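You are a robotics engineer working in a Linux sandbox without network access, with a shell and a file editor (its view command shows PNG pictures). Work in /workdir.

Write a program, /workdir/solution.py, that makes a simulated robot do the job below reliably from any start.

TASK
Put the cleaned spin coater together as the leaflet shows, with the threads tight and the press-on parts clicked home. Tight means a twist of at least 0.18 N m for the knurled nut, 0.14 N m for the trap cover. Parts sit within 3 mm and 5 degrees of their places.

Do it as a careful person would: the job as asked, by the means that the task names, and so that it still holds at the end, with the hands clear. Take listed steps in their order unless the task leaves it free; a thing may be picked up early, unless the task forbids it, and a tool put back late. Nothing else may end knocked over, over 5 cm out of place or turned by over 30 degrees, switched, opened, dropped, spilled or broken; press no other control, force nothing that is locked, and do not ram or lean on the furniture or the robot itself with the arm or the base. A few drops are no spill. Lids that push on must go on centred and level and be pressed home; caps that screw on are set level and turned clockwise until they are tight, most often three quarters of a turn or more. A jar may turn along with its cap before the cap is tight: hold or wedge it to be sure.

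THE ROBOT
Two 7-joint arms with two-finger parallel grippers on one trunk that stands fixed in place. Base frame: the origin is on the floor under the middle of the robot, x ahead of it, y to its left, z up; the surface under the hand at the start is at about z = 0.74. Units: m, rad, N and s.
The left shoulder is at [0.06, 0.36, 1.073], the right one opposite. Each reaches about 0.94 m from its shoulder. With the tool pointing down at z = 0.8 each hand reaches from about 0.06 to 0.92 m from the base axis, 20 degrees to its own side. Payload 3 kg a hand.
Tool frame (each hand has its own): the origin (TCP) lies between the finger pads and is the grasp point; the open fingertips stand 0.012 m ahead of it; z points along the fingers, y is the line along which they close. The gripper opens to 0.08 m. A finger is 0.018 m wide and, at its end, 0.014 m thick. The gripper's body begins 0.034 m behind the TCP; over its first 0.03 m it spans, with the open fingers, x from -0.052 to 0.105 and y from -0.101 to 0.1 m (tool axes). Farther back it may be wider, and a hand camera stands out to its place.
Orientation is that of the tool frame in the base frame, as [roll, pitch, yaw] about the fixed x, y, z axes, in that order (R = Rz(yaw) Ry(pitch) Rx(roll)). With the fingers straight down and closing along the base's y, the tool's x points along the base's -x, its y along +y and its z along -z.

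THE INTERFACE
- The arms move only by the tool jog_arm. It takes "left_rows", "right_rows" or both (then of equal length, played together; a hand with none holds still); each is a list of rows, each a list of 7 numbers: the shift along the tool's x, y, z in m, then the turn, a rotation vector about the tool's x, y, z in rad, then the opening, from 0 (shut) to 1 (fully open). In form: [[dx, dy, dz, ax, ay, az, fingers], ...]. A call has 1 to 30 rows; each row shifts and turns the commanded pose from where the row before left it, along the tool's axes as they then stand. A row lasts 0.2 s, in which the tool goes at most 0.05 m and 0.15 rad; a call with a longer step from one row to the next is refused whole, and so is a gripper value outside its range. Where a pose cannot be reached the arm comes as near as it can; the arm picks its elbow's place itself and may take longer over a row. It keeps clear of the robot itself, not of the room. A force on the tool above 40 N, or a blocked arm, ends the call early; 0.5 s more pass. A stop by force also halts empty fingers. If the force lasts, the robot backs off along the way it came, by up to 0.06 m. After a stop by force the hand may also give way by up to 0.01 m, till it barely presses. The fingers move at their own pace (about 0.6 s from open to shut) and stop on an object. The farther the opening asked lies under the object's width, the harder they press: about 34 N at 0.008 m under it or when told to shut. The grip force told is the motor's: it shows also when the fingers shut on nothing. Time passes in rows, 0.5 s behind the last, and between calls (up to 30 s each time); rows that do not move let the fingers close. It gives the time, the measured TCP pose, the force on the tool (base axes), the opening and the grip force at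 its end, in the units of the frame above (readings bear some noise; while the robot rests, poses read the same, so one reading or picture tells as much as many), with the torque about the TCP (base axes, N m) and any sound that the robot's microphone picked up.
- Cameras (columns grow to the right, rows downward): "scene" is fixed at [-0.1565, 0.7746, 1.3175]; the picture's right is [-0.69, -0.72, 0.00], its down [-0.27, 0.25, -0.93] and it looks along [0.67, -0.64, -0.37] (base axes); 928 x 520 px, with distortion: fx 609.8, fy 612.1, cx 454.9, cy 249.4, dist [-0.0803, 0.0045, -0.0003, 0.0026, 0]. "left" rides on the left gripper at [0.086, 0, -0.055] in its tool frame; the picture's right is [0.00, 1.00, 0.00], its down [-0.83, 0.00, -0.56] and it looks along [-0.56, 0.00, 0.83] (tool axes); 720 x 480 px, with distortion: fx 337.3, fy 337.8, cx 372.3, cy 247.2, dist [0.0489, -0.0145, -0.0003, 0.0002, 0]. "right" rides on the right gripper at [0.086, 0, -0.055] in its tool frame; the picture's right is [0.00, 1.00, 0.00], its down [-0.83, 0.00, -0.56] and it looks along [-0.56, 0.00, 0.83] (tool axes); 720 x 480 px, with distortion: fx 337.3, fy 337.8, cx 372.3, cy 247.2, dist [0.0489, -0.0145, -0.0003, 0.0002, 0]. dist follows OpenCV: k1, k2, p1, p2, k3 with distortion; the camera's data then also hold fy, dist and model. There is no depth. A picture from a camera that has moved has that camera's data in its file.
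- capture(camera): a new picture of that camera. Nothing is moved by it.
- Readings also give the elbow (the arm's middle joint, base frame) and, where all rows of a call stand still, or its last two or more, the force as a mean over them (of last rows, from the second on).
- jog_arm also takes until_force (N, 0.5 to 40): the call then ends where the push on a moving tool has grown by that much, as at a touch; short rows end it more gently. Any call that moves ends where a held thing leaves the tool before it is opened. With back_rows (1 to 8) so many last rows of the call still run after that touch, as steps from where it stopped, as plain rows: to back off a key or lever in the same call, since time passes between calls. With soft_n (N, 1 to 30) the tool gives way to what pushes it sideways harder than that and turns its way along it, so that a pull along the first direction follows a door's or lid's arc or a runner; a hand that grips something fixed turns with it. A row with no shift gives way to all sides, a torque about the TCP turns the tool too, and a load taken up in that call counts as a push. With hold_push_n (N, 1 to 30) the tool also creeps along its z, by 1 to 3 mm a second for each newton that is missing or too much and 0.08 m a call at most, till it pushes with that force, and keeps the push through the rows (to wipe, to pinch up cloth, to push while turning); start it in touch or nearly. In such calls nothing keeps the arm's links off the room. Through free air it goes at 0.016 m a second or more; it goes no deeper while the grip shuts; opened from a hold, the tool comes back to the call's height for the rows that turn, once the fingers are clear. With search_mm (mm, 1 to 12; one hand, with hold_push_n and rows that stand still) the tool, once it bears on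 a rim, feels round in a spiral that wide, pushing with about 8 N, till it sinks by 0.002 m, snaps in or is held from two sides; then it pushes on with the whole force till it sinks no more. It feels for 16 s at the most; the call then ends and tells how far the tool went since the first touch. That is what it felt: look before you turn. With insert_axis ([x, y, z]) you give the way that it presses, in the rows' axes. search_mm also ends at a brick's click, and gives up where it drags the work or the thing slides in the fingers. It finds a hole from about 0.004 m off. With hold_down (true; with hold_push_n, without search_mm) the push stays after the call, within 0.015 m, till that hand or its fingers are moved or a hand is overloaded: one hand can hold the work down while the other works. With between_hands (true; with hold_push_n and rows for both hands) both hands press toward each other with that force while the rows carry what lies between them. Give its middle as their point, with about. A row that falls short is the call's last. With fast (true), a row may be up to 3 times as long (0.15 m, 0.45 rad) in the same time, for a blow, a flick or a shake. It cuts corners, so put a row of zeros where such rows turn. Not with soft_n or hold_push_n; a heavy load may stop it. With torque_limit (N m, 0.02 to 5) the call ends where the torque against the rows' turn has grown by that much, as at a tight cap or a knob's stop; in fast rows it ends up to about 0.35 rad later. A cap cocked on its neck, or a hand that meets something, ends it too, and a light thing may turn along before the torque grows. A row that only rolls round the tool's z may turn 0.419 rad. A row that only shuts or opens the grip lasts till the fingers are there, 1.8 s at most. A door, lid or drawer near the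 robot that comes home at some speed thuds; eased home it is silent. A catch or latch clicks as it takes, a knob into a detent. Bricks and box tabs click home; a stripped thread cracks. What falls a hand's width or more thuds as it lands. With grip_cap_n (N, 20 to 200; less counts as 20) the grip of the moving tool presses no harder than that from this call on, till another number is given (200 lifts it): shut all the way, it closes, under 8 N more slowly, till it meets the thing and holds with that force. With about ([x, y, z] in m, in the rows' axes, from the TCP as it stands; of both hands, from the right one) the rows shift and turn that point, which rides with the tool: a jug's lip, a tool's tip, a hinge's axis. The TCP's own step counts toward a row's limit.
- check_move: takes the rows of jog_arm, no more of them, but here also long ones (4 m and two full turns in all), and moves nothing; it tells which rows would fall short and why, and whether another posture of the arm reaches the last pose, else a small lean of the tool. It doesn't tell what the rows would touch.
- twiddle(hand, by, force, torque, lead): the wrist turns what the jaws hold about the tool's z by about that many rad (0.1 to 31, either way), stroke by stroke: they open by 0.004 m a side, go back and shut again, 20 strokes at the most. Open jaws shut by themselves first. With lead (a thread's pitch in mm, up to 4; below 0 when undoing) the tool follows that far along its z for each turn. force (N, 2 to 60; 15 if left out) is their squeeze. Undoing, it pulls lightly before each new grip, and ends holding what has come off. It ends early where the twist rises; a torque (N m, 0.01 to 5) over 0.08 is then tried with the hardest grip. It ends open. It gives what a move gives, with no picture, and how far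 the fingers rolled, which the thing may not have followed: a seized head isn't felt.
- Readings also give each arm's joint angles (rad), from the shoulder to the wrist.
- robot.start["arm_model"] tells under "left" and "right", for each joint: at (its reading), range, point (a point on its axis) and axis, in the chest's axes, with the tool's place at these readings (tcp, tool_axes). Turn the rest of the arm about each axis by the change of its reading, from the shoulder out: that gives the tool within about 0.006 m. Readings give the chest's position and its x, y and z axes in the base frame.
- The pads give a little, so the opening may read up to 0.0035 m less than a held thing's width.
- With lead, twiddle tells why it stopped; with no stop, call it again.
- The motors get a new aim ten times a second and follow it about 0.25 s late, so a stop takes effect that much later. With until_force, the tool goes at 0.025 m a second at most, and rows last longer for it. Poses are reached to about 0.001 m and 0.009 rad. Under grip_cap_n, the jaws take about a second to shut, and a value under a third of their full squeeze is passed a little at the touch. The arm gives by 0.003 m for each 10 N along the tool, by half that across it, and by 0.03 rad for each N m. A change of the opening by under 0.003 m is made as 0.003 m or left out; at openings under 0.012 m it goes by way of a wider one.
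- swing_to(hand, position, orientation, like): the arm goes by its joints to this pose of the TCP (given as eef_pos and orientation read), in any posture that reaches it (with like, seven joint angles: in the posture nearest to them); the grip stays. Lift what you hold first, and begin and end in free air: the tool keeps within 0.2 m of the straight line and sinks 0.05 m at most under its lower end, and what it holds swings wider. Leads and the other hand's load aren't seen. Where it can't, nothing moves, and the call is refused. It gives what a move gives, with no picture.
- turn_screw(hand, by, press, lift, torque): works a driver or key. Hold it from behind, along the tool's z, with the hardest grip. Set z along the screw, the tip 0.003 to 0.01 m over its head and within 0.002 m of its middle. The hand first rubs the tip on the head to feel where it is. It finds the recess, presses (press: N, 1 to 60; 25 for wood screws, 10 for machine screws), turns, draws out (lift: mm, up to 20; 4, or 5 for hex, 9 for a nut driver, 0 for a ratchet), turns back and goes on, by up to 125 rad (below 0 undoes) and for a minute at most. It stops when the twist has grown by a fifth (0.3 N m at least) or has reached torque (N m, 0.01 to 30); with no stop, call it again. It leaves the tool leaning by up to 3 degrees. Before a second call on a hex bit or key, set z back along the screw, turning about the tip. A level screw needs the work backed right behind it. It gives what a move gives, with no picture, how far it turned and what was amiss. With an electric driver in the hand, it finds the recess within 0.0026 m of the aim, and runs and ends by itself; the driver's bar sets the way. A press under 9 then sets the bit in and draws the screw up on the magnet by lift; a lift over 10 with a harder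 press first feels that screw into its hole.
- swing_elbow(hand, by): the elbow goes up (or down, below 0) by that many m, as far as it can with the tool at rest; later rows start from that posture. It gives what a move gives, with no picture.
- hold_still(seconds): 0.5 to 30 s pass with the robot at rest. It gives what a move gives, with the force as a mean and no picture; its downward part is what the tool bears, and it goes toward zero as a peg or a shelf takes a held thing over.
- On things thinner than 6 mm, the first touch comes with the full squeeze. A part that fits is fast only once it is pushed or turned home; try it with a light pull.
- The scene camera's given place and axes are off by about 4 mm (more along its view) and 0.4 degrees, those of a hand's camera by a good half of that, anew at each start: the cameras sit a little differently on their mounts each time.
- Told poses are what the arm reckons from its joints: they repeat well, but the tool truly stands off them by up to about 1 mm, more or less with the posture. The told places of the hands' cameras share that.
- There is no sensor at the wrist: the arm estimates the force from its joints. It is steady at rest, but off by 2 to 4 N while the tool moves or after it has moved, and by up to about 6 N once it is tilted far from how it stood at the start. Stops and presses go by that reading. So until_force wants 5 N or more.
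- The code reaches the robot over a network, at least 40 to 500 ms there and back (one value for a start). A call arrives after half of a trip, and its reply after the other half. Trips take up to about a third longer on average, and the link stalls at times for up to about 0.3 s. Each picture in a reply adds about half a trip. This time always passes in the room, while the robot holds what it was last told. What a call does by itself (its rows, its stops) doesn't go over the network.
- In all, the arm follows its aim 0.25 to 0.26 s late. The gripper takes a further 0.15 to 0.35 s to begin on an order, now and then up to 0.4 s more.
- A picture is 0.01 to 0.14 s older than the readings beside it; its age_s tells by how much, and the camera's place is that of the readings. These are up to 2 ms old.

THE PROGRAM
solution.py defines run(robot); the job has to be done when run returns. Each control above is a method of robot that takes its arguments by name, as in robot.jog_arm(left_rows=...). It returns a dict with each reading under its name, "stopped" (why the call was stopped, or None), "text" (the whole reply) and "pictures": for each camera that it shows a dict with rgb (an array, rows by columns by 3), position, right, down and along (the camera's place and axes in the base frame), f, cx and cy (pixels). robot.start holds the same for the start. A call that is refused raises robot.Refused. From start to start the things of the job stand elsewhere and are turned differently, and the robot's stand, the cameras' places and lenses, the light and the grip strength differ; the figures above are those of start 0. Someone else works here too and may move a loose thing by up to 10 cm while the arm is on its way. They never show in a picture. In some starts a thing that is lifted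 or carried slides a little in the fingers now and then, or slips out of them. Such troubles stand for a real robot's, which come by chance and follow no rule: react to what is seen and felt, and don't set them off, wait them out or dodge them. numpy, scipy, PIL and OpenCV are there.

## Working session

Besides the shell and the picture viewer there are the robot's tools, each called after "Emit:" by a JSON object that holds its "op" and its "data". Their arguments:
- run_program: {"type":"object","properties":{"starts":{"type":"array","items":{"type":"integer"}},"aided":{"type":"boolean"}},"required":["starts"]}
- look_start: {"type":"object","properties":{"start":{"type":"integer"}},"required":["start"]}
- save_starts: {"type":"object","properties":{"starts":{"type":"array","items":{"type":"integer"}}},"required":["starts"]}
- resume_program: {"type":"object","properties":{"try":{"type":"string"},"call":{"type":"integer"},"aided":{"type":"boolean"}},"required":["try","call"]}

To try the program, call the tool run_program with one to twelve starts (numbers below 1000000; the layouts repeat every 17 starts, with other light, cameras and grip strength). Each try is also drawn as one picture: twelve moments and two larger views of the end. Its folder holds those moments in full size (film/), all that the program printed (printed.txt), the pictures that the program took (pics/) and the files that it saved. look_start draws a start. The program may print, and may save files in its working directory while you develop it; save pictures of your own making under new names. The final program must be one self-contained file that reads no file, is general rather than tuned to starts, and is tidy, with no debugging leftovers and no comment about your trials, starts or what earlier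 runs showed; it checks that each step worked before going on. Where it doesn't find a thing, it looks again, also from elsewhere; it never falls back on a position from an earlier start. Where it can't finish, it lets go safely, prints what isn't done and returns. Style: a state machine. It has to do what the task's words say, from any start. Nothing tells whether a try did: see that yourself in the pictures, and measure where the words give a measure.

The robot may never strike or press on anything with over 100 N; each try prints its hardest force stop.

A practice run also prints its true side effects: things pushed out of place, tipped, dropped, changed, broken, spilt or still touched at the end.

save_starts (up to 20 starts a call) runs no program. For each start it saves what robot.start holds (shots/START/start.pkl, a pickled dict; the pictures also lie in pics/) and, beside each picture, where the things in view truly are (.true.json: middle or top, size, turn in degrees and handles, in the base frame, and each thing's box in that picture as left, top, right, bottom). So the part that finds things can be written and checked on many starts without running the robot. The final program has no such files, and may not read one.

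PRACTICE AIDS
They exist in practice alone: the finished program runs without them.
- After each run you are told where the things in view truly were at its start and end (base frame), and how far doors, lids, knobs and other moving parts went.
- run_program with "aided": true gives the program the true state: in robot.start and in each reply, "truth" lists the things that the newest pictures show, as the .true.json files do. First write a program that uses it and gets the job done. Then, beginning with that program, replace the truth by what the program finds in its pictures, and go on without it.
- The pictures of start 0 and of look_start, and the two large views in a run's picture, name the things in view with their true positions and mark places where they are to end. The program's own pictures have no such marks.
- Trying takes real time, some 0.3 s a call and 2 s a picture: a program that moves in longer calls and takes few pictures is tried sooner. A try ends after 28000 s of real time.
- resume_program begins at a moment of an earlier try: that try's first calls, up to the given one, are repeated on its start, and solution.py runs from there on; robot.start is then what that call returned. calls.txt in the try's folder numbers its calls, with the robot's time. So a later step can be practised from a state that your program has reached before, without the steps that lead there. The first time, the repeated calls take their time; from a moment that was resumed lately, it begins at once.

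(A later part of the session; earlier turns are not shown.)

```bash
cd /workdir; cat src/d_arm.py src/e_vision.py
```

```text
# --------------------------------------------------------------------------------------
# Arms
# --------------------------------------------------------------------------------------

FULL_OPENING, NARROWEST = 0.08, 0.0125
SLACK, RELEASE = 0.010, 0.006
DOWN = np.diag([-1.0, 1.0, -1.0])


class Setback(Exception):
    """A step did not go as planned."""


def tool_axes(yaw, tilt=0.0):
    """Fingers down. At yaw 0 the camera is toward the robot; a tilt raises the camera."""
    return turn(yaw * UP) @ turn((0, tilt, 0)) @ DOWN


def lean_and_yaw(axes):
    """Splits the tool's axes into a lean from straight down and a roll about the fingers."""
    lean = turn_onto(-UP, axes[:, 2])
    return turn_vector(lean), heading(lean.T @ axes @ DOWN)


def slab(xs, ys, zs, spacing=6):
    sides = [np.linspace(low, high, int(abs(high - low) / spacing) + 2 if high != low else 1)
             for low, high in (xs, ys, zs)]
    return np.stack(np.meshgrid(*sides), -1).reshape(-1, 3) * MM


PALM = np.vstack([
    slab((-20, 20), (-102, 102), (-34, -34)), slab((-22, 22), (-102, 102), (-70, -70), 11),
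    slab((-52, -30), (-15, 15), (-40, -40)), slab((78, 107), (-13, 13), (-44, -44)),
    slab((20, 107), (-10, 10), (-68, -68)), slab((-22, 22), (-102, 102), (-105, -105), 11),
    *(circle(r * MM, z * MM * UP)[0] for r, z in ((32, -95), (44, -110), (44, -125), (70, -135),
                                                  (90, -140), (90, -200)))])


def finger_points(opening):
    half = opening / 2 / MM
    finger = np.vstack([slab((-wide, wide), (half, half + thick), (z, z), 4) for z, wide, thick
                        in ((12, 9, 14), (2, 9, 16.5), (-6, 9.5, 19), (-14, 10, 21.5), (-24, 10, 26))])
    return np.vstack([finger, finger * (1, -1, 1)])


def hand_points(opening):
    """Points on the hand's surface in the tool frame."""
    return np.vstack([PALM, finger_points(opening)])


class Linkage:
    """An arm's joints, to tell beforehand which poses it reaches."""

    MARGINS = (0.2, 0.15, 0.2, 0.58, 0.2, 0.12, 0.25), (-0.2, -0.15, -0.2, -0.07, -0.2, -0.12, -0.25)

    def __init__(self, model, chest):
        self.rest = np.array(model["at"])
        self.low, self.high = np.array(model["range"]).T + self.MARGINS
        self.pivots = carry(chest, model["point"])
        self.axes = unit(np.array(model["axis"]) @ chest[:3, :3].T)
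        self.tool = chest @ frame(model["tcp"], np.transpose(model["tool_axes"]))

    def forward(self, joints):
        """Tool position and axes, and the joints' pivots and axes, for rows of angles."""
        spin, shift = np.tile(np.eye(3), (len(joints), 1, 1)), np.zeros((len(joints), 3))
        pivots, axes = [], []
        for pivot, axis, angle in zip(self.pivots, self.axes, (joints - self.rest).T):
            pivots.append(spin @ pivot + shift)
            axes.append(spin @ axis)
            spin = spin @ Rotation.from_rotvec(angle[:, None] * axis).as_matrix()
            shift = pivots[-1] - spin @ pivot
        return (spin @ self.tool[:3, 3] + shift, spin @ self.tool[:3, :3],
                np.stack(pivots, 1), np.stack(axes, 1))

    def poses(self, joints):
        return list(map(frame, *self.forward(joints)[:2]))

    def solve(self, poses, seeds):
        """Joint angles near the seeds, and whether they reach the poses well inside the stops."""
        joints = np.clip(seeds, self.low, self.high)
        for _ in range(40):
            position, spin, pivots, axes = self.forward(joints)
            error = np.c_[poses[:, :3, 3] - position,
                          0.3 * turn_vector(poses[:, :3, :3] @ spin.transpose(0, 2, 1))]
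            slope = np.concatenate([np.cross(axes, position[:, None] - pivots), 0.3 * axes], 2)
            normal = slope.transpose(0, 2, 1) @ slope + 4e-4 * np.eye(6)
            step = (slope @ np.linalg.solve(normal, error[..., None]))[..., 0]
            step /= np.maximum(1, np.abs(step).max(1, keepdims=True) / 0.3)
            joints = np.clip(joints + step, self.low, self.high)
        return joints, np.linalg.norm(error, axis=1) < 0.5 * MM


class Arm:
    """One arm with its gripper."""

    STEP, TURN = 0.045, 0.14

    def __init__(self, robot, hand):
        self.robot, self.hand = robot, hand
        self.side = 1 if hand == "left" else -1
        self.reading = robot.start
        chest = frame(robot.start["chest position"], np.transpose(robot.start["chest axes"]))
        self.linkage = Linkage(robot.start["arm_model"][hand], chest)
        self.asked = FULL_OPENING
        self.mount = np.eye(4)
        self.heard = ""

    def told(self, name):
        return np.array(self.reading[f"{self.hand}_{name}"], float)

    @property
    def pose(self):
        axes = Rotation.from_euler("xyz", self.told("orientation")).as_matrix()
        return frame(self.told("eef_pos"), axes)

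    @property
    def opening(self):
        return float(self.told("opening"))

    def postures(self, poses, seeds=None):
        """Elbow-up joint angles for the poses, and whether each is in reach."""
        if seeds is None:
            seeds = []
            for pose in poses:
                x, y, _ = pose[:3, 3] - self.linkage.pivots[0]
                bearing = self.side * np.arctan2(y, x)
                roll = self.side * lean_and_yaw(pose[:3, :3])[1] - bearing
                seeds.append((-bearing, 0.3, 0, 1.9, 0, 1.3, wrap(roll + np.pi / 4) - np.pi / 4))
        return self.linkage.solve(np.array(poses), np.array(seeds))

    def rows(self, poses, step):
        rows, here = [], self.pose
        for goal in poses:
            change = inverse(here) @ goal
            shift, spin = change[:3, 3], turn_vector(change[:3, :3])
            count = int(max(np.linalg.norm(shift) / step, np.linalg.norm(spin) / self.TURN)) + 1
            rows += [[*(shift @ turn(spin * i / count) / count), *(spin / count)] for i in range(count)]
            here = goal
        return rows

    def play(self, rows, **options):
        """Runs the rows; tells why they were stopped, if they were."""
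        rows = [[*map(float, row), self.asked / FULL_OPENING] for row in rows]
        for first in range(0, len(rows), 30):
            self.reading = self.robot.jog_arm(**{f"{self.hand}_rows": rows[first:first + 30]}, **options)
            self.heard += self.reading.get("heard") or ""
            if self.reading["stopped"]:
                break
        return self.reading["stopped"]

    def move(self, *poses, step=STEP):
        """Goes through free air."""
        self.check(self.play(self.rows(poses, step) + [np.zeros(6)]), poses[-1])

    def nudge(self, goal):
        """Goes gently toward the goal, as far as that can be done."""
        self.play(self.rows([goal], 0.02), until_force=25)

    def swing(self, goal, posture, halvings=3):
        """Goes through free air by the joints' own way, in parts if that is refused as a whole."""
        try:
            self.reading = self.robot.swing_to(
                hand=self.hand, position=goal[:3, 3].tolist(), like=posture.tolist(),
                orientation=Rotation.from_matrix(goal[:3, :3]).as_euler("xyz").tolist())
        except self.robot.Refused as refusal:
            if not halvings:
                raise Setback(refusal) from None
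            halfway = (self.told("joint angles") + posture) / 2
            self.swing(self.linkage.poses(halfway[None])[0], halfway, halvings - 1)
            self.swing(goal, posture, halvings - 1)
        self.check(self.reading["stopped"], goal)

    def check(self, stopped, goal):
        miss = inverse(goal) @ self.pose
        if stopped:
            raise Setback(stopped)
        if np.linalg.norm(miss[:3, 3]) > 8 * MM or np.linalg.norm(turn_vector(miss[:3, :3])) > 0.05:
            raise Setback("the arm fell short")

    def feel(self, shift, force=8.0, step=5 * MM):
        """Shifts the tool slowly; tells whether it met something on the way."""
        goal = shifted(self.pose, shift)
        met = bool(self.play(self.rows([goal], step), until_force=force))
        short = (inverse(self.pose) @ goal)[:3, 3]
        if not met and np.linalg.norm(short) > 1.2 * MM:
            self.play([(*-short, 0, 0, 0)])
            return True
        return met

    def search(self, force):
        """Feels round for the way in, pressing straight down."""
        down = (-UP @ self.pose[:3, :3]).tolist()
        self.play(np.zeros((10, 6)), hold_push_n=force, search_mm=4, insert_axis=down)

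    def roll(self, angle, pace=0.4, **options):
        """Turns about the fingers; tells why it was stopped, if it was, and how far it got."""
        count, before = int(np.ceil(abs(angle) / pace - 1e-6)), self.pose
        stopped = self.play([(0, 0, 0, 0, 0, angle / count)] * count, **options)
        return stopped, angle / 2 + wrap(heading(inverse(before) @ self.pose) - angle / 2)

    def ask_opening(self, width):
        """Sets the opening that the fingers take with the next move."""
        self.asked = float(np.clip(width, NARROWEST, FULL_OPENING))

    def open(self, width):
        self.ask_opening(width)
        self.play([np.zeros(6)])

    def shut(self):
        self.asked = 0.0
        self.play([np.zeros(6)])

    def grips(self, width):
        return self.asked == 0 and max(width - 5 * MM, 1.2 * MM) < self.opening < width + 2.5 * MM

    def look(self):
        self.reading = {**self.reading, **self.robot.capture(camera=self.hand)}
        return View(self.reading["pictures"][self.hand], self)


# --------------------------------------------------------------------------------------
# Pictures, and models held against their edges
# --------------------------------------------------------------------------------------

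class Layer:
    """An image of real values, kept as whole numbers to spare memory."""

    def __init__(self, values, kind=np.int16):
        self.step = np.float32(max(np.abs(values).max(), 1e-6) / np.iinfo(kind).max)
        self.steps = np.rint(values / self.step).astype(kind)

    @property
    def values(self):
        return self.steps * self.step

    def at(self, pixels):
        """Its values at any array of pixel positions."""
        flat, depth = np.asarray(pixels, np.float32).reshape(-1, 2), self.steps.shape[2:]
        rows = np.pad(flat, ((0, -len(flat) % 512 + 512), (0, 0))).reshape(-1, 512, 2)
        steps = cv2.remap(self.steps, rows, None, cv2.INTER_LINEAR)
        return steps.reshape(-1, *depth)[:len(flat)].reshape(pixels.shape[:-1] + depth) * self.step


def edge_field(image, floor):
    """Per pixel the direction of the edge as (cos, sin) of twice its angle, up to 1 long."""
    across, down = (cv2.Sobel(image, -1, *order, scale=1 / 8) for order in ((1, 0), (0, 1)))
    xx, yy, xy = (cv2.GaussianBlur(cv2.transform(a * b, np.ones((1, 3))), (0, 0), 0.6)
                  for a, b in ((across, across), (down, down), (across, down)))
    strength = np.sqrt(xx + yy) + 1e-6
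    return np.dstack([yy - xx, -2 * xy]) / (strength * (strength + floor))[..., None]


def doubled(directions):
    x, y = np.moveaxis(unit(directions), -1, 0)
    return np.stack([x * x - y * y, 2 * x * y], -1)


def finger_hulls(opening):
    """Corners of convex pieces that cover the fingers, in the tool frame."""
    half = opening / 2 / MM
    levels = [[(x, half + y, z) for x in (-wide, wide) for y in span] for z, wide, span
              in ((12.5, 9.5, (-0.3, 14.5)), (-6.5, 9.5, (-0.3, 18)), (-36, 12, (4, 40)))]
    return [np.array(low + high) * (1, side, 1) * MM
            for low, high in zip(levels, levels[1:]) for side in (-1, 1)]


class View:
    """A picture from a hand's camera, freed of distortion."""

    def __init__(self, picture, arm):
        self.arm = arm
        self.lens = np.array([[picture["f"], 0, picture["cx"]],
                              [0, picture.get("fy", picture["f"]), picture["cy"]], [0, 0, 1]])
        axes = np.transpose([picture["right"], picture["down"], picture["along"]])
        self.told = frame(picture["position"], Rotation.from_matrix(axes).as_matrix())
        self.tool = arm.pose
        rgb = np.asarray(picture["rgb"], np.float32)
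        self.size = rgb.shape[1::-1]
        source, _ = cv2.initUndistortRectifyMap(self.lens, np.array(picture.get("dist", np.zeros(5))),
                                                None, self.lens, self.size, cv2.CV_32FC2)
        image = cv2.GaussianBlur(cv2.remap(rgb, source, None, cv2.INTER_CUBIC), (0, 0), 0.6)
        self.grain = 3 + 2 * float(np.median(np.linalg.norm(np.diff(image, axis=1), axis=2)))
        usable = ((source > 0) & (source < np.array(self.size) - 1)).all(2).astype(np.uint8)
        for hull in finger_hulls(arm.opening):
            corners = self.project(carry(self.tool, hull))
            cv2.fillConvexPoly(usable, cv2.convexHull(np.rint(corners).astype(np.int32)), 0)
        usable = cv2.erode(usable, np.ones((5, 5)), borderValue=0)
        self.image, self.usable = Layer(image), Layer(usable, np.uint8)
        self.field = Layer(edge_field(image, self.grain) * usable[..., None])

    @property
    def pose(self):
        return self.told @ self.arm.mount

    @property
    def eye(self):
        return self.pose[:3, 3]

    def pixels(self, seen):
        """Pixel positions of points given in the camera's frame."""
        return seen @ self.lens[:2].T / np.maximum(seen[..., 2:], 5 * MM)

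    def project(self, points):
        return self.pixels(carry(inverse(self.pose), points))

    def shows(self, points, others=()):
        """Which of the points lie in the picture with nothing in front of them."""
        shown = self.usable.at(self.project(points)) > 0.99
        shown &= carry(inverse(self.pose), points)[:, 2] > 0.01
        for body in others:
            shown[shown] = ~body.hides(points[shown], self.eye)
        return shown

    def tint(self, body):
        """How much lighter and how much redder than its surroundings the body looks."""
        pixels = self.project(body.edges(self.eye)[0])
        middle = (pixels.min(0) + pixels.max(0)) / 2
        inside, around = np.zeros((2, *self.size[::-1]), np.uint8)
        cv2.fillConvexPoly(inside, cv2.convexHull(np.rint(0.8 * pixels + 0.2 * middle).astype(np.int32)), 1)
        cv2.circle(around, np.rint(middle).astype(int), int(1.5 * np.abs(pixels - middle).max() + 25), 1, -1)
        own, other = (np.median(self.image.steps[mask > 0], axis=0) * self.image.step + 2
                      for mask in (inside, around - inside))
        red, green, _ = np.log(np.maximum(own, 1) / np.maximum(other, 1))
        return green, red - green


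class Sight:
    """The edges of some bodies that one view shows."""

    def __init__(self, view, bodies, others=()):
        self.view = view
        points, tangents = joined([body.edges(view.eye) for body in bodies])
        shown = view.shows(points, [*bodies, *others])
        self.points, self.tangents = points[shown], tangents[shown]

    def trace(self, motions):
        """The edges' pixels and directions after one motion of the bodies, or each of many."""
        seen = np.swapaxes(inverse(self.view.pose) @ motions, -1, -2)
        pixels, ahead = (self.view.pixels(points @ seen[..., :3, :3] + seen[..., 3:, :3])
                         for points in (self.points, self.points + 0.1 * MM * self.tangents))
        return pixels, ahead - pixels

    def agreement(self, motions):
        """For each motion, how much the picture bears the edges out, summed over their points."""
        sums = []
        for some in np.array_split(motions, len(motions) * len(self.points) // 60000 + 1):
            pixels, directions = self.trace(some)
            aligned = (self.view.field.at(pixels) * doubled(directions)).sum(-1)
            sums.append(np.maximum(aligned, -0.1).sum(-1))
        return np.concatenate(sums)

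    def matches(self, motion, reach):
        """For each point the picture's edge nearby: its pixel, its normal and a weight."""
        pixels, directions = self.trace(motion)
        normals = unit(directions)[:, ::-1] * (1, -1)
        steps = np.arange(-reach - 0.75, reach + 0.76, 0.25)
        strip = self.view.image.at(pixels[:, None] + steps[:, None] * normals[:, None])
        slope = np.linalg.norm(strip[:, 4:] - strip[:, :-4], axis=2)
        before, here, after = slope[:, :-2], slope[:, 1:-1], slope[:, 2:]
        offsets = steps[3:-3] + 0.125 * (after - before) / np.maximum(2 * here - before - after, 1e-3)
        merit = here / (here + self.view.grain) * ((here >= before) & (here > after))
        best = np.arange(len(pixels)), (merit * np.exp(-0.5 * (steps[3:-3] / reach) ** 2)).argmax(1)
        found = pixels + np.clip(offsets[best], -reach, reach)[:, None] * normals
        aligned = (self.view.field.at(found) * doubled(directions)).sum(1)
        return found, normals, np.maximum(aligned, 0) * (merit[best] > 0)


def support(sights, motion=np.eye(4)):
    """The share of the visible edges that the pictures bear out."""
    count = sum(len(sight.points) for sight in sights)
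    return sum(sight.agreement(motion[None])[0] for sight in sights) / max(count, 30)


def fit(sights, motion, spreads, reaches=(2.5, 1.5, 1.25)):
    """Adjusts some values until the edges lie on those in the pictures.

    motion(values, sight) moves the sight's edges; `spreads` tells how far each value may be
    expected to lie from zero.
    """
    scaled = np.zeros(len(spreads))
    for reach in reaches if sights else ():
        matches = [sight.matches(motion(scaled * spreads, sight), reach) for sight in sights]
        trust = np.concatenate([weight for _, _, weight in matches])

        def misses(trial):
            return np.concatenate([((sight.trace(motion(trial * spreads, sight))[0] - found) * normals).sum(1)
                                   for sight, (found, normals, _) in zip(sights, matches)])

        miss = misses(scaled)
        slope = np.transpose([(misses(scaled + 0.01 * row) - miss) / 0.01 for row in np.eye(len(scaled))])
        step = np.zeros_like(scaled)
        for _ in range(8):
            weighted = slope.T * trust / (1 + ((miss + slope @ step) / (0.4 * reach)) ** 2)
            step = -np.linalg.solve(weighted @ slope + 4 * np.eye(len(step)), weighted @ miss + 4 * scaled)
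        scaled = scaled + step
    return scaled * spreads


def about(pivot, changes):
    """The motions that shift along and turn about the pivot's axes by six values each."""
    motions = np.tile(np.eye(4), (*changes.shape[:-1], 1, 1))
    motions[..., :3, :3] = Rotation.from_rotvec(changes[..., 3:]).as_matrix()
    motions[..., :3, 3] = changes[..., :3]
    return pivot @ motions @ inverse(pivot)


def freedom(x=0.0, y=0.0, z=0.0, roll=0.0, pitch=0.0, yaw=0.0):
    """Six values for `about`, of shifts in mm and turns in degrees."""
    return np.r_[np.array([x, y, z]) * MM, np.radians([roll, pitch, yaw])]


def sights_of(views, bodies, others=()):
    return [sight for sight in (Sight(view, bodies, others) for view in views) if len(sight.points) > 5]


def settle(views, bodies, others, spreads, spans=None, pivot=None):
    """The motion that brings the bodies onto their edges in the views, and its support.

    All motions within `spans` are tried first; the best one is then refined.
    """
    pivot = frame(bodies[0].centre) if pivot is None else pivot
    sights, rough = sights_of(views, bodies, others), np.eye(4)
    if sights and spans is not None:
        pace = min(np.linalg.norm(view.eye - pivot[:3, 3]) for view in views) / 170
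        lever = max(np.linalg.norm(sight.points - pivot[:3, 3], axis=1).mean() for sight in sights)
        counts = np.minimum(np.ceil(spans * np.repeat([1, lever], 3) / pace), 14).astype(int)
        grid = itertools.product(*(np.linspace(-span, span, 2 * n + 1) for span, n in zip(spans, counts)))
        motions = about(pivot, np.array(list(grid)))
        rough = motions[sum(sight.agreement(motions) for sight in sights).argmax()]
        pivot = rough @ pivot
        sights = sights_of(views, [body.moved(rough) for body in bodies], others)
    fine = about(pivot, fit(sights, lambda change, _: about(pivot, change), spreads))
    return fine @ rough, support(sights, fine)


def calibrate(arm, views, body):
    """Finds how the arm's camera really sits from its views of a known body."""
    spreads = np.r_[freedom(3, 3, 0.1, yaw=1), freedom(2, 2, 3, 0.25, 0.25, 0.25)]
    for _ in range(2):
        pivot = frame(body.centre)
        values = fit(sights_of(views, [body]),
                     lambda trial, sight: inverse(about(sight.view.pose, trial[6:])) @ about(pivot, trial[:6]),
                     spreads, (6, 4, 2.5, 1.5, 1.25))
        arm.mount = arm.mount @ about(np.eye(4), values[6:])
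        body = body.moved(about(pivot, values[:6]))
    return body, support(sights_of(views, [body]))
```

```bash
cd /workdir; cat src/f_finder.py
```

```text
# --------------------------------------------------------------------------------------
# Finding things on the table
# --------------------------------------------------------------------------------------

ROUGHLY = freedom(5, 5, yaw=3)


def level_edges(view):
    """Per pixel, weighted: the edge's direction were it level (angle doubled), redness and 1."""
    pixels = np.dstack([*np.meshgrid(*map(np.arange, view.size)), np.ones(view.size[::-1])]).astype(np.float32)
    field, usable = view.field.values, view.usable.values
    angle = np.arctan2(field[..., 1], field[..., 0]) / 2
    normal = np.dstack([-np.sin(angle), np.cos(angle)])
    across = cv2.transform(np.dstack([normal, -(normal * pixels[..., :2]).sum(2)]), view.pose[:2, :3] @ view.lens.T)
    rays = unit(cv2.transform(pixels, view.pose[:3, :3] @ np.linalg.inv(view.lens)))
    weight = usable * np.clip((-rays[..., 2] - 0.35) / 0.4, 0, 1)
    strength = np.linalg.norm(field, axis=2) * weight
    red, green, _ = np.log(np.maximum(view.image.values, 0) + 4).transpose(2, 0, 1)
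    redness = np.clip(red - green - np.median((red - green)[usable > 0]), -1, 1)
    return Layer(np.dstack([-doubled(across) * strength[..., None], redness * weight, weight]), np.int8)


class Sweep:
    """The edges of many views laid over one another on level planes.

    An edge shows sharply on the plane at its own height and washes out on all others.
    """

    CELL, LEVEL = 1.25 * MM, 2 * MM

    def __init__(self, views, low, high):
        self.layers = [(view, level_edges(view)) for view in views]
        self.low = np.array(low)
        self.size = tuple(64 * int(n / 64 + 1) for n in (np.array(high) - low) / self.CELL)
        self.levels = {}

    def plane(self, height):
        """The mean of the views' layers on the plane at this height over the table."""
        to_room = np.array([[self.CELL, 0, self.low[0]], [0, self.CELL, self.low[1]],
                            [0, 0, TABLE + height], [0, 0, 1]])
        total = np.zeros((*self.size[::-1], 4), np.float32)
        for view, layer in self.layers:
            total += cv2.warpPerspective(layer.values, view.lens @ inverse(view.pose)[:3] @ to_room, self.size,
                                         flags=cv2.INTER_LINEAR | cv2.WARP_INVERSE_MAP)
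        return total[..., :3] / (total[..., 3:] + 0.5)

    def spectrum(self, level, shrink):
        if (level, shrink) not in self.levels:
            mean = cv2.resize(self.plane(level * self.LEVEL), None, None, 1 / shrink, 1 / shrink,
                              cv2.INTER_AREA)
            self.levels[level, shrink] = Layer(mean[..., :2], np.int8)
        return fft.fft2(self.levels[level, shrink].values.view(np.complex64)[..., 0])

    def scores(self, edges, yaw, shrink):
        """For every place of their origin, how well these level edges are borne out."""
        points, tangents = (vectors @ turn(yaw * UP).T for vectors in edges)
        cells = np.rint(points[:, :2] / (self.CELL * shrink)).astype(int)
        levels = np.rint(points[:, 2] / self.LEVEL).astype(int)
        directions = doubled(tangents[:, :2]) @ (1, 1j) / len(points)
        total = 0
        for level in np.unique(levels):
            spectrum, here = self.spectrum(level, shrink), levels == level
            kernel = np.zeros_like(spectrum)
            np.add.at(kernel, (cells[here, 1], cells[here, 0]), directions[here])
            spectrum *= fft.fft2(kernel, overwrite_x=True).conj()
            total += spectrum
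        return fft.ifft2(total).real

    def spot(self, solids, sweep_angle=0.0, count=8, absent=()):
        """The likeliest places of solids that stand on the table, turned within `sweep_angle`.

        The edges of the solids in `absent` count against a place.
        """
        body, eye = Body(solids, np.eye(4)), 100 * UP
        points, tangents = body.edges(eye)
        keep = (np.abs(tangents[:, 2]) < 0.3) & ~body.hides(points, eye)
        radius = np.linalg.norm(points[keep, :2], axis=1).max()
        shrink = 1 if not sweep_angle else 2 if radius < 0.125 else 4
        cell = self.CELL * shrink
        best, best_yaw = -np.inf, np.float32(0)
        for yaw in np.arange(0, sweep_angle + 1e-6, 1.5 * cell / radius):
            score = self.scores((points[keep], tangents[keep]), yaw, shrink)
            for solid in absent:
                score -= 0.6 * np.maximum(self.scores(solid.rims, yaw, shrink), 0)
            best, best_yaw = np.maximum(score, best), np.where(score > best, np.float32(yaw), best_yaw)
        found = []
        for _ in range(count):
            row, column = np.unravel_index(best.argmax(), best.shape)
            x, y = self.low + cell * np.array([column, row]) + (cell - self.CELL) / 2
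            found.append(Body(solids, upright(x, y, TABLE, best_yaw[row, column])))
            cv2.circle(best, (int(column), int(row)), int(max(radius / 3, 12 * MM) / cell), 0, -1)
        return found

    def amber_rods(self, solids):
        """Places at which the solids may lie on their side, told by a long reddish patch."""
        radius = solids[0].section[:, 0].max()
        amber = (self.plane(radius)[..., 2] > 0.3).astype(np.uint8)
        found = []
        for outline in cv2.findContours(amber, cv2.RETR_EXTERNAL, cv2.CHAIN_APPROX_NONE)[0]:
            middle, sides, angle = cv2.minAreaRect(outline)
            if 50 * MM < max(sides) * self.CELL < 90 * MM and 14 * MM < min(sides) * self.CELL < 40 * MM:
                yaw = np.radians(angle + 90 * (sides[1] > sides[0]))
                pose = upright(*(self.low + self.CELL * np.array(middle)), TABLE + radius, yaw)
                found.append(Body(solids, pose @ frame(rotation=turn((0, np.pi / 2, 0)))
                                  @ frame(-solids[0].centre)))
        return found


def either_way(bodies):
    """The bodies, and each of them turned end for end."""
    return [turned for body in bodies
            for turned in (body, body.moved(about(frame(body.centre), freedom(yaw=180))))]


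def examine(views, body, others, spans=None, most=5):
    """The body fitted to the nearest views that show it, its support, and those views."""
    views = sorted((view for view in views if view.shows(body.skin, others).mean() > 0.2),
                   key=lambda view: np.linalg.norm(view.eye - body.centre))[:most]
    spreads = freedom(3, 3) if spans is None else freedom(3, 3, 3, yaw=2) * (spans > 0)
    motion, share = settle(views, [body], others, spreads, spans, upright(*body.centre, heading(body.pose)))
    return body.moved(motion), share, views


def likeliest(views, bodies, others, least, spans=ROUGHLY, most=6):
    """Of some guesses the one that the views bear out best, if that is well enough."""
    examined = [examine(views, body, others, spans, most) for body in bodies
                if not any(overlap(body, other) for other in others)]
    body, share, _ = max(examined, key=lambda found: found[1], default=(None, 0, []))
    return body if share > least else None


def find_base(views, sweep):
    guesses = sweep.spot(HOUSING + [solid for solid in FIXTURES if solid.reach > 15 * MM], 2 * np.pi, 3)
    return likeliest(views, [Body(HOUSING + FIXTURES, guess.pose) for guess in guesses], [], 0.3)


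def find_surroundings(views, sweep, base):
    """The things on the table that are no parts of the coater."""
    sheets = [Body(LEAFLET, edge.pose @ upright(0, 0, 0, yaw)) for yaw in (0, np.pi)
              for edge in sweep.spot(LEAFLET_FOOT, np.pi, 3, BESIDE_LEAFLET)]
    found = [likeliest(views, sheets, [base], 0.55, freedom(5, 45, yaw=1), 12),
             likeliest(views, sweep.spot(STAND, np.pi, 4), [base], 0.5),
             likeliest(views, sweep.spot(LINER_BOX, np.pi), [base], 0.5)]
    return [body for body in found if body is not None]


def find_parts(views, sweep, parts, bench):
    """Gives each part the free place that suits its shape and colour best, large ones first."""
    offers, others = [], bench.obstacles()
    for part in parts:
        if part.name == "resist syringe":
            guesses = either_way(sweep.amber_rods(part.solids))
        elif part.offsets:
            guesses = either_way(sweep.spot(part.solids, 2 * np.pi, 4))
        else:
            guesses = sweep.spot(part.solids, count=12)
        for guess in guesses:
            body, share, seen = examine(views, guess, others, ROUGHLY if part.offsets or lies(guess) else None)
            if share > 0.3:
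                off = (np.median([view.tint(body) for view in seen], axis=0) - part.tint) / (0.45, 0.2)
                merit = share - min(0.1 * off @ off, 0.4)
                if merit > 0.3:
                    offers.append((merit + 0.25 * np.log(part.radius), part.name, body))
    found = {}
    for _, name, body in sorted(offers, key=lambda offer: -offer[0]):
        taken = [bench.base, *bench.loose.values(), *found.values()]
        if name not in found and not any(overlap(body, other) for other in taken):
            raised = any(overlap(body, other) for other in others if other.solids is STAND)
            found[name] = examine(views, body, others, freedom(5, 5, 12))[0] if raised else body
    return found


def lies(body):
    return abs(body.pose[2, 2]) < 0.5


def overlap(first, second):
    """Whether two bodies share ground, seen from above."""
    hulls = [cv2.convexHull(body.skin[:, :2].astype(np.float32) / MM) for body in (first, second)]
    return cv2.intersectConvexConvex(*hulls)[0] > 20
```

```bash
cd /workdir; cat src/g_planner.py
```

```text
# --------------------------------------------------------------------------------------
# What is known of the table, and how to move among it
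# --------------------------------------------------------------------------------------

AMPLE, COMFORTABLE, SCANT = 7 * MM, 4.5 * MM, 1.5 * MM
HIGH = 1.08
STANDOFF = 0.065
OVER_MOUTH = 0.055
FOREARM = 0.068
SPINS = [upright(0, 0, 0, angle) for angle in np.radians(np.arange(0, 360, 10))]
OTHER_HAND = [Block((-110, -110, -12), (110, 110, 400))]
OTHER_SHOULDER = [Block((-110, -110, -330), (110, 110, 400))]


def back(pose, distance):
    """The tool's pose drawn back along its fingers."""
    return pose @ frame((0, 0, -distance))


def park_pose(side):
    return frame((0.34, side * 0.58, HIGH), DOWN)


@dataclass
class Target:
    """Where a part is to be put: at any of some poses, straight down from `depth` above them."""

    poses: list
    depth: float = 0.0
    final: bool = False


@dataclass
class Bench:
    """Where everything stands. The poses of mounted parts are kept in the base's frame."""

    base: Body = None
    surroundings: list = field(default_factory=list)
    loose: dict = field(default_factory=dict)
    mounted: dict = field(default_factory=dict)

    def on_base(self, name):
        return Body(PARTS[name].solids, self.base.pose @ self.mounted[name])

    def assembly(self, but=None):
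        return [self.base, *(self.on_base(name) for name in self.mounted if name != but)]

    def obstacles(self, but=None):
        return [*self.assembly(but), *self.surroundings,
                *(body for name, body in self.loose.items() if name != but)]

    def goal(self, part):
        """The part's pose when it is home."""
        if part.host not in self.mounted:
            return self.base.pose @ part.home
        host = self.on_base(part.host).pose @ inverse(PARTS[part.host].home) @ part.home
        return upright(*host[:2, 3], (self.base.pose @ part.home)[2, 3], heading(self.base.pose))

    def target(self, part):
        return Target([self.goal(part) @ spin for spin in spins_of(part)], (part.mouth - part.seat) * MM, True)


@dataclass
class Way:
    """A few tool poses to pass, the first being the one that matters, and the room left there."""

    merit: float
    room: float
    poses: np.ndarray
    posture: np.ndarray


@dataclass
class Plan:
    merit: float
    arm: Arm
    pick: Way
    width: float
    target: Target


def squared(pose):
    """The pose of something that lies on its side, rolled till its x is upright."""
    along = pose[:3, 2]
    across = unit(np.cross(along, UP))
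    return frame(pose[:3, 3], np.transpose([np.cross(across, along), across, along]))


def spins_of(part):
    """The turns about its axis that leave the part as it is."""
    return SPINS[:1] if part.offsets else SPINS


def tip_drop(lean):
    """How many mm lower the fingertips' corner comes when the tool leans by so many degrees."""
    return 12 * np.cos(np.radians(lean)) + 9 * abs(np.sin(np.radians(lean))) - 12


def spread(poses, points):
    """The points as carried by each of the poses."""
    return np.vstack([carry(pose, points) for pose in poses])


def hand_room(hand, lowest, passed, bodies):
    """The room round the hand at its lowest pose, above that, and at other poses that it passes.

    A small gap under the fingertips will do.
    """
    room = clearance(carry(lowest, hand), bodies, AMPLE)
    if room > SCANT:
        rising = [shifted(lowest, height * MM * UP) for height in (6, 20, 40, 60)]
        room = clearance(spread([*rising, *passed], hand), bodies, AMPLE)
    if room > SCANT:
        above = [shifted(pose, height * UP) for pose in passed[-2:] for height in (0.04, 0.09, 0.15)]
        room = clearance(spread(above, hand[::3]), bodies, room) if above else room
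    return room


def forearm_room(arm, joints, bodies):
    """The room round the forearm and the wrist in each of some postures."""
    _, _, pivots, axes = arm.linkage.forward(np.atleast_2d(joints))
    points = [*np.linspace(pivots[:, 3], pivots[:, 5], 14), pivots[:, 6],
              *(pivots[:, 5] + side * 0.055 * axes[:, 5] for side in (-1, 1))]
    return clearance(np.vstack(points), bodies, FOREARM + 0.03) - FOREARM


def best_way(arm, ways, room_of, bodies):
    """Of some ways the one that is in easy reach all along and leaves most room."""
    ways = np.array(ways)
    first, reached = arm.postures(ways[:, 0])
    joints = [first]
    for poses in ways.transpose(1, 0, 2, 3)[1:]:
        joints.append(joints[-1].copy())
        if reached.any():
            joints[-1][reached], still = arm.postures(poses[reached], joints[-1][reached])
            reached[reached] = still
    joints = np.stack(joints, 1)
    ease = np.minimum(joints - arm.linkage.low, arm.linkage.high - joints).min((1, 2))
    costs = (np.clip(1 - ease / 0.2, 0, 1) + 0.2 * np.abs(first[:, 6] + 0.4) + np.abs(first[:, 4])) * MM
    best = None
    for index in sorted(np.flatnonzero(reached), key=costs.__getitem__):
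        if best and best.merit >= AMPLE - costs[index]:
            break
        room = min(forearm_room(arm, joints[index], bodies), AMPLE)
        room = min(room, room_of(ways[index])) if room > SCANT else room
        if room > SCANT and (not best or room - costs[index] > best.merit):
            best = Way(room - costs[index], room, ways[index], joints[index, -1])
    return best


class Planner:
    """Chooses hands, grasps and ways."""

    def __init__(self, bench, arms):
        self.bench, self.arms = bench, arms

    def other(self, arm):
        return self.arms[arm is self.arms[0]]

    def around(self, arm, but=None):
        """What this arm has to keep clear of, the other hand being parked."""
        other = self.other(arm)
        return [*self.bench.obstacles(but), Body(OTHER_HAND, frame(park_pose(other.side)[:3, 3])),
                Body(OTHER_SHOULDER, frame(other.linkage.pivots[0]))]

    @staticmethod
    def holds(part, body, strict):
        """Ways to hold the part, easiest first: a cost, the tool in the part's frame, the width."""
        leans = (0, 15, -15, 25, -25, 35, 45)
        if lies(body):
            grips = [(rank + (side < 0) + 3 * bool(roll), (0, 0, grip), side * 90 + lean, roll, 0, part.width)
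                     for rank, grip in enumerate(part.grips) for side in (-1, 1) for lean in leans
                     for roll in ((0,) if strict else (0, -0.17, 0.17))]
        else:
            grips = [(rank + order / 2, (x, 0, grip + tip_drop(lean)), lean, yaw, 0, part.width)
                     for rank, grip in enumerate(part.grips) for order, x in enumerate(part.offsets or (0,))
                     for yaw in (0, np.pi)[:1 + bool(part.offsets)] for lean in leans]
            if part.wall:
                radius, grip, thickness = part.wall
                grips += [(3 * bool(part.grips), (0, 0, grip + tip_drop(lean)), lean, 0, side * radius, thickness)
                          for side in (-1, 1) for lean in leans]
        holds = [((rank + abs((lean + 45) % 90 - 45) / 10) * MM,
                  frame(np.array(point) * MM, tool_axes(yaw, np.radians(lean))) @ frame((0, aside * MM, 0)),
                  width * MM) for rank, point, lean, yaw, aside, width in grips]
        return sorted(holds, key=lambda hold: hold[0])

    def picking(self, arm, part, body, tools, width):
        """The best of some tool poses to take the body with.

        The way's poses: at the grasp, lifted, and standing off.
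        """
        bodies, hand = self.around(arm, part.name), hand_points(width + SLACK)

        def room_of(way):
            palm = carry(way[0], PALM)
            own = min(clearance(palm, [body], AMPLE) + AMPLE / 2, palm[:, 2].min() - TABLE)
            passed = [back(way[0], 0.02), back(way[0], 0.04), *way[1:]]
            return min(own, hand_room(hand, way[0], passed, bodies)) if own > SCANT else own

        ways = [(tool, shifted(tool, 0.06 * UP), back(tool, STANDOFF)) for tool in tools]
        return best_way(arm, ways, room_of, bodies)

    def placing(self, arm, part, hold, width, target):
        """The best way to bring the part, which lies at `hold` in the tool, to the target.

        The way's poses: home, over the target, drawn back from home, and with the target in view.
        """
        bodies, hand = self.around(arm, part.name), hand_points(width + RELEASE)
        load = Body(part.solids, hold).skin

        def room_of(way):
            home, over, away, view = way
            between = shifted(over, (view - over)[:3, 3] / 2)
            room = hand_room(hand, home, [back(home, 0.02), over, between, away, view], bodies)
            if room > SCANT:
                room = min(room, clearance(spread([over, between, view], load), bodies) - 5 * MM)
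            return room

        ways = []
        for pose in target.poses:
            home = pose @ inverse(hold)
            over = shifted(home, (target.depth + OVER_MOUTH) * UP)
            if home[2, 2] > -0.6:
                aside = (0, 0.06 * arm.side * np.sign(home[2, 0]), -0.1)
            else:
                aside = (-min(np.abs(load[:, 0]).max(), 0.06), 0, 0)
            ways.append((home, over, back(home, 0.045), over @ frame(aside) if target.final else over))
        return best_way(arm, ways, room_of, bodies)

    def grasps(self, part, body, strict):
        """For each way to hold the body: its cost, the tool poses that take it so, the hold, the width."""
        spins = spins_of(part)
        if lies(body):
            body, spins = Body(body.solids, squared(body.pose)), SPINS[::len(SPINS) // 2]
        for cost, tool, width in self.holds(part, body, strict):
            tools = [pose for spin in spins if (pose := body.pose @ spin @ tool)[2, 2] < -0.6]
            sunk = TABLE + 1.5 * MM - carry(tools[0], finger_points(width + SLACK))[:, 2].min()
            tools = [back(pose, max(sunk, 0) / -pose[2, 2]) for pose in tools]
            yield cost, tools, inverse(tools[0]) @ body.pose, width

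    def transfer(self, part, body, target, active):
        """The best hand and grasp to bring the part from where `body` is to the target."""
        best = None
        for cost, tools, hold, width in self.grasps(part, body, target.final):
            if best and best.merit >= AMPLE - cost - 1.5 * MM:
                break
            for arm in self.arms:
                pick = self.picking(arm, part, body, tools, width)
                place = pick and self.placing(arm, part, hold, width, target)
                if place:
                    merit = pick.merit + place.merit - AMPLE - cost - 0.5 * MM * (arm is not active)
                    if not best or merit > best.merit:
                        best = Plan(merit, arm, pick, width, target)
        return best

    def pick_room(self, part):
        """The most room that a hand has in taking the part, counted up to a comfortable one."""
        body, most = self.bench.loose[part.name], 0.0
        for (_, tools, _, width), arm in itertools.product(self.grasps(part, body, False), self.arms):
            pick = most <= COMFORTABLE and self.picking(arm, part, body, tools, width)
            most = max(most, pick.room if pick else 0.0)
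        return most

    def awkward(self, steps):
        """The parts that will be hard to take once those before them are mounted."""
        later = replace(self.bench, loose=dict(self.bench.loose), mounted=dict(self.bench.mounted))
        parts = set()
        for part in steps:
            if part.name in later.loose and Planner(later, self.arms).pick_room(part) <= COMFORTABLE:
                parts.add(part)
            later.loose.pop(part.name, None)
            later.mounted.setdefault(part.name, part.home)
        return parts

    def free_spots(self, part, count=6):
        """Places on the table, handy and clear of everything else, to put the part down at."""
        others = np.vstack([body.skin[:, :2] for body in self.bench.obstacles(part.name)])
        grid = np.array(list(itertools.product(np.arange(0.38, 0.7, 0.02), np.arange(-0.4, 0.41, 0.02))))
        room = np.array([np.linalg.norm(others - spot, axis=1).min() for spot in grid])
        room[self.bench.base.solids[0].distance(carry(inverse(self.bench.base.pose), np.c_[
            grid, np.full(len(grid), TABLE + 0.03)])) < 0] = 0
        merit = np.minimum(room, 0.14) - 0.05 * np.linalg.norm(grid - (0.5, 0), axis=1)
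        merit[room < min(part.radius, 0.07) + 0.025] = 0
        spots = []
        while merit.max() > 0 and len(spots) < count:
            spots.append(grid[merit.argmax()])
            merit[np.linalg.norm(grid - spots[-1], axis=1) < 0.12] = 0
        return spots

    def direct(self, part, active):
        return self.transfer(part, self.bench.loose[part.name], self.bench.target(part), active)

    def relay(self, part, active):
        """A transfer of the part to a spot on the table from which it can be brought to its place."""
        body, home = self.bench.loose[part.name], self.bench.target(part)
        turning = lies(body) or bool(part.offsets)
        pose = squared(body.pose) if lies(body) else body.pose
        pose = shifted(pose, -np.array((*body.centre[:2], body.skin[:, 2].min())))
        for spot in self.free_spots(part):
            for yaw in np.radians((0, 30, -30, 60, -60, 90, -90, 135, -135, 180)[:10 if turning else 1]):
                there = Body(part.solids, upright(*spot, TABLE, yaw) @ pose)
                if clearance(there.skin, self.bench.obstacles(part.name)) > 0.02:
                    poses = [there.pose @ spin for spin in (SPINS[:1] if turning else SPINS)]
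                    first = self.transfer(part, body, Target(poses), active)
                    if first and self.transfer(part, there, home, active):
                        return first
        return None

    def lookouts(self, arm, point):
        """Poses and postures at the point, or as near as the arm gets, that look down all round."""
        shoulder = arm.linkage.pivots[0, :2]
        way = point[:2] - shoulder
        spot = (*(shoulder + unit(way) * min(np.linalg.norm(way), 0.66)), point[2])
        poses = [frame(spot, tool_axes(np.arctan2(way[1], way[0]) + arm.side * roll))
                 for roll in (-2.7, -1.6, -0.5, 0.6, 1.6)]
        bodies, hand = self.around(arm), hand_points(FULL_OPENING)
        return [(pose, joints) for pose, joints, reached in zip(poses, *arm.postures(poses)) if reached
                and min(clearance(carry(pose, hand), bodies), forearm_room(arm, joints, bodies)) > 0.015]

    def strokes(self, arm, part, goal):
        """The longest free turn of the upright tool round a threaded part: first pose, posture, angle."""
        bodies, hand = self.around(arm, part.name), hand_points(part.width * MM + SLACK)
        pace = np.radians(7.5)
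        tool = goal @ frame(part.grips[0] * MM * UP, DOWN)
        (middle,), _ = arm.postures([tool])
        rolls = np.arange(arm.linkage.low[6] + 0.2, arm.linkage.high[6] - 0.2, pace)
        sense = np.sign(arm.linkage.axes[6] @ arm.linkage.tool[:3, 2])
        rolls = rolls[::int(sense)]
        tools = [tool @ upright(0, 0, 0, sense * (roll - middle[6])) for roll in rolls]
        joints, reached = arm.postures(tools, [(*middle[:6], roll) for roll in rolls])
        longest, run = [], []
        for index, pose in enumerate(tools):
            free = reached[index] and min(hand_room(hand, pose, [], bodies),
                                          forearm_room(arm, joints[index], bodies)) > 5 * MM
            run = run + [index] if free else []
            longest = max(longest, run, key=len)
        return (tools[longest[0]], joints[longest[0]], pace * (len(longest) - 1)) if longest else None

    def travel(self, arm, goal, posture=None, load=np.zeros((0, 3)), but=None):
        """Raises the tool no more than it takes to clear everything, swings over, and comes down."""
        if posture is None:
            (posture,), _ = arm.postures([goal])
        bodies = self.around(arm, but) if self.bench.base else []
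        points, routes = np.vstack([hand_points(arm.opening)[::2], load]), []
        lowest = min(arm.pose[2, 3], goal[2, 3]) if bodies else HIGH
        for height in np.arange(lowest, HIGH + 0.13, 0.03):
            ends = [shifted(pose, max(height - pose[2, 3], 0) * UP) for pose in (arm.pose, goal)]
            (first, last), (_, reached) = arm.postures(ends, [arm.told("joint angles"), posture])
            joints = np.linspace(first, last, int(np.abs(last - first).max() / 0.05) + 2)
            swept = spread(arm.linkage.poses(joints), points)
            room = min(clearance(swept, bodies), forearm_room(arm, joints, bodies), swept[:, 2].min() - TABLE)
            if reached:
                routes.append((room, ends, last))
                if room > 0.025:
                    break
        room, (raised, above), last = max(routes, key=lambda route: route[0], default=(0, (goal, goal), 0))
        if room < 5 * MM:
            raise Setback("there is no free way for the arm")
        if raised[2, 3] > arm.pose[2, 3] + MM:
            arm.move(raised)
        arm.swing(above, last)
        arm.move(goal, step=0.03)
```

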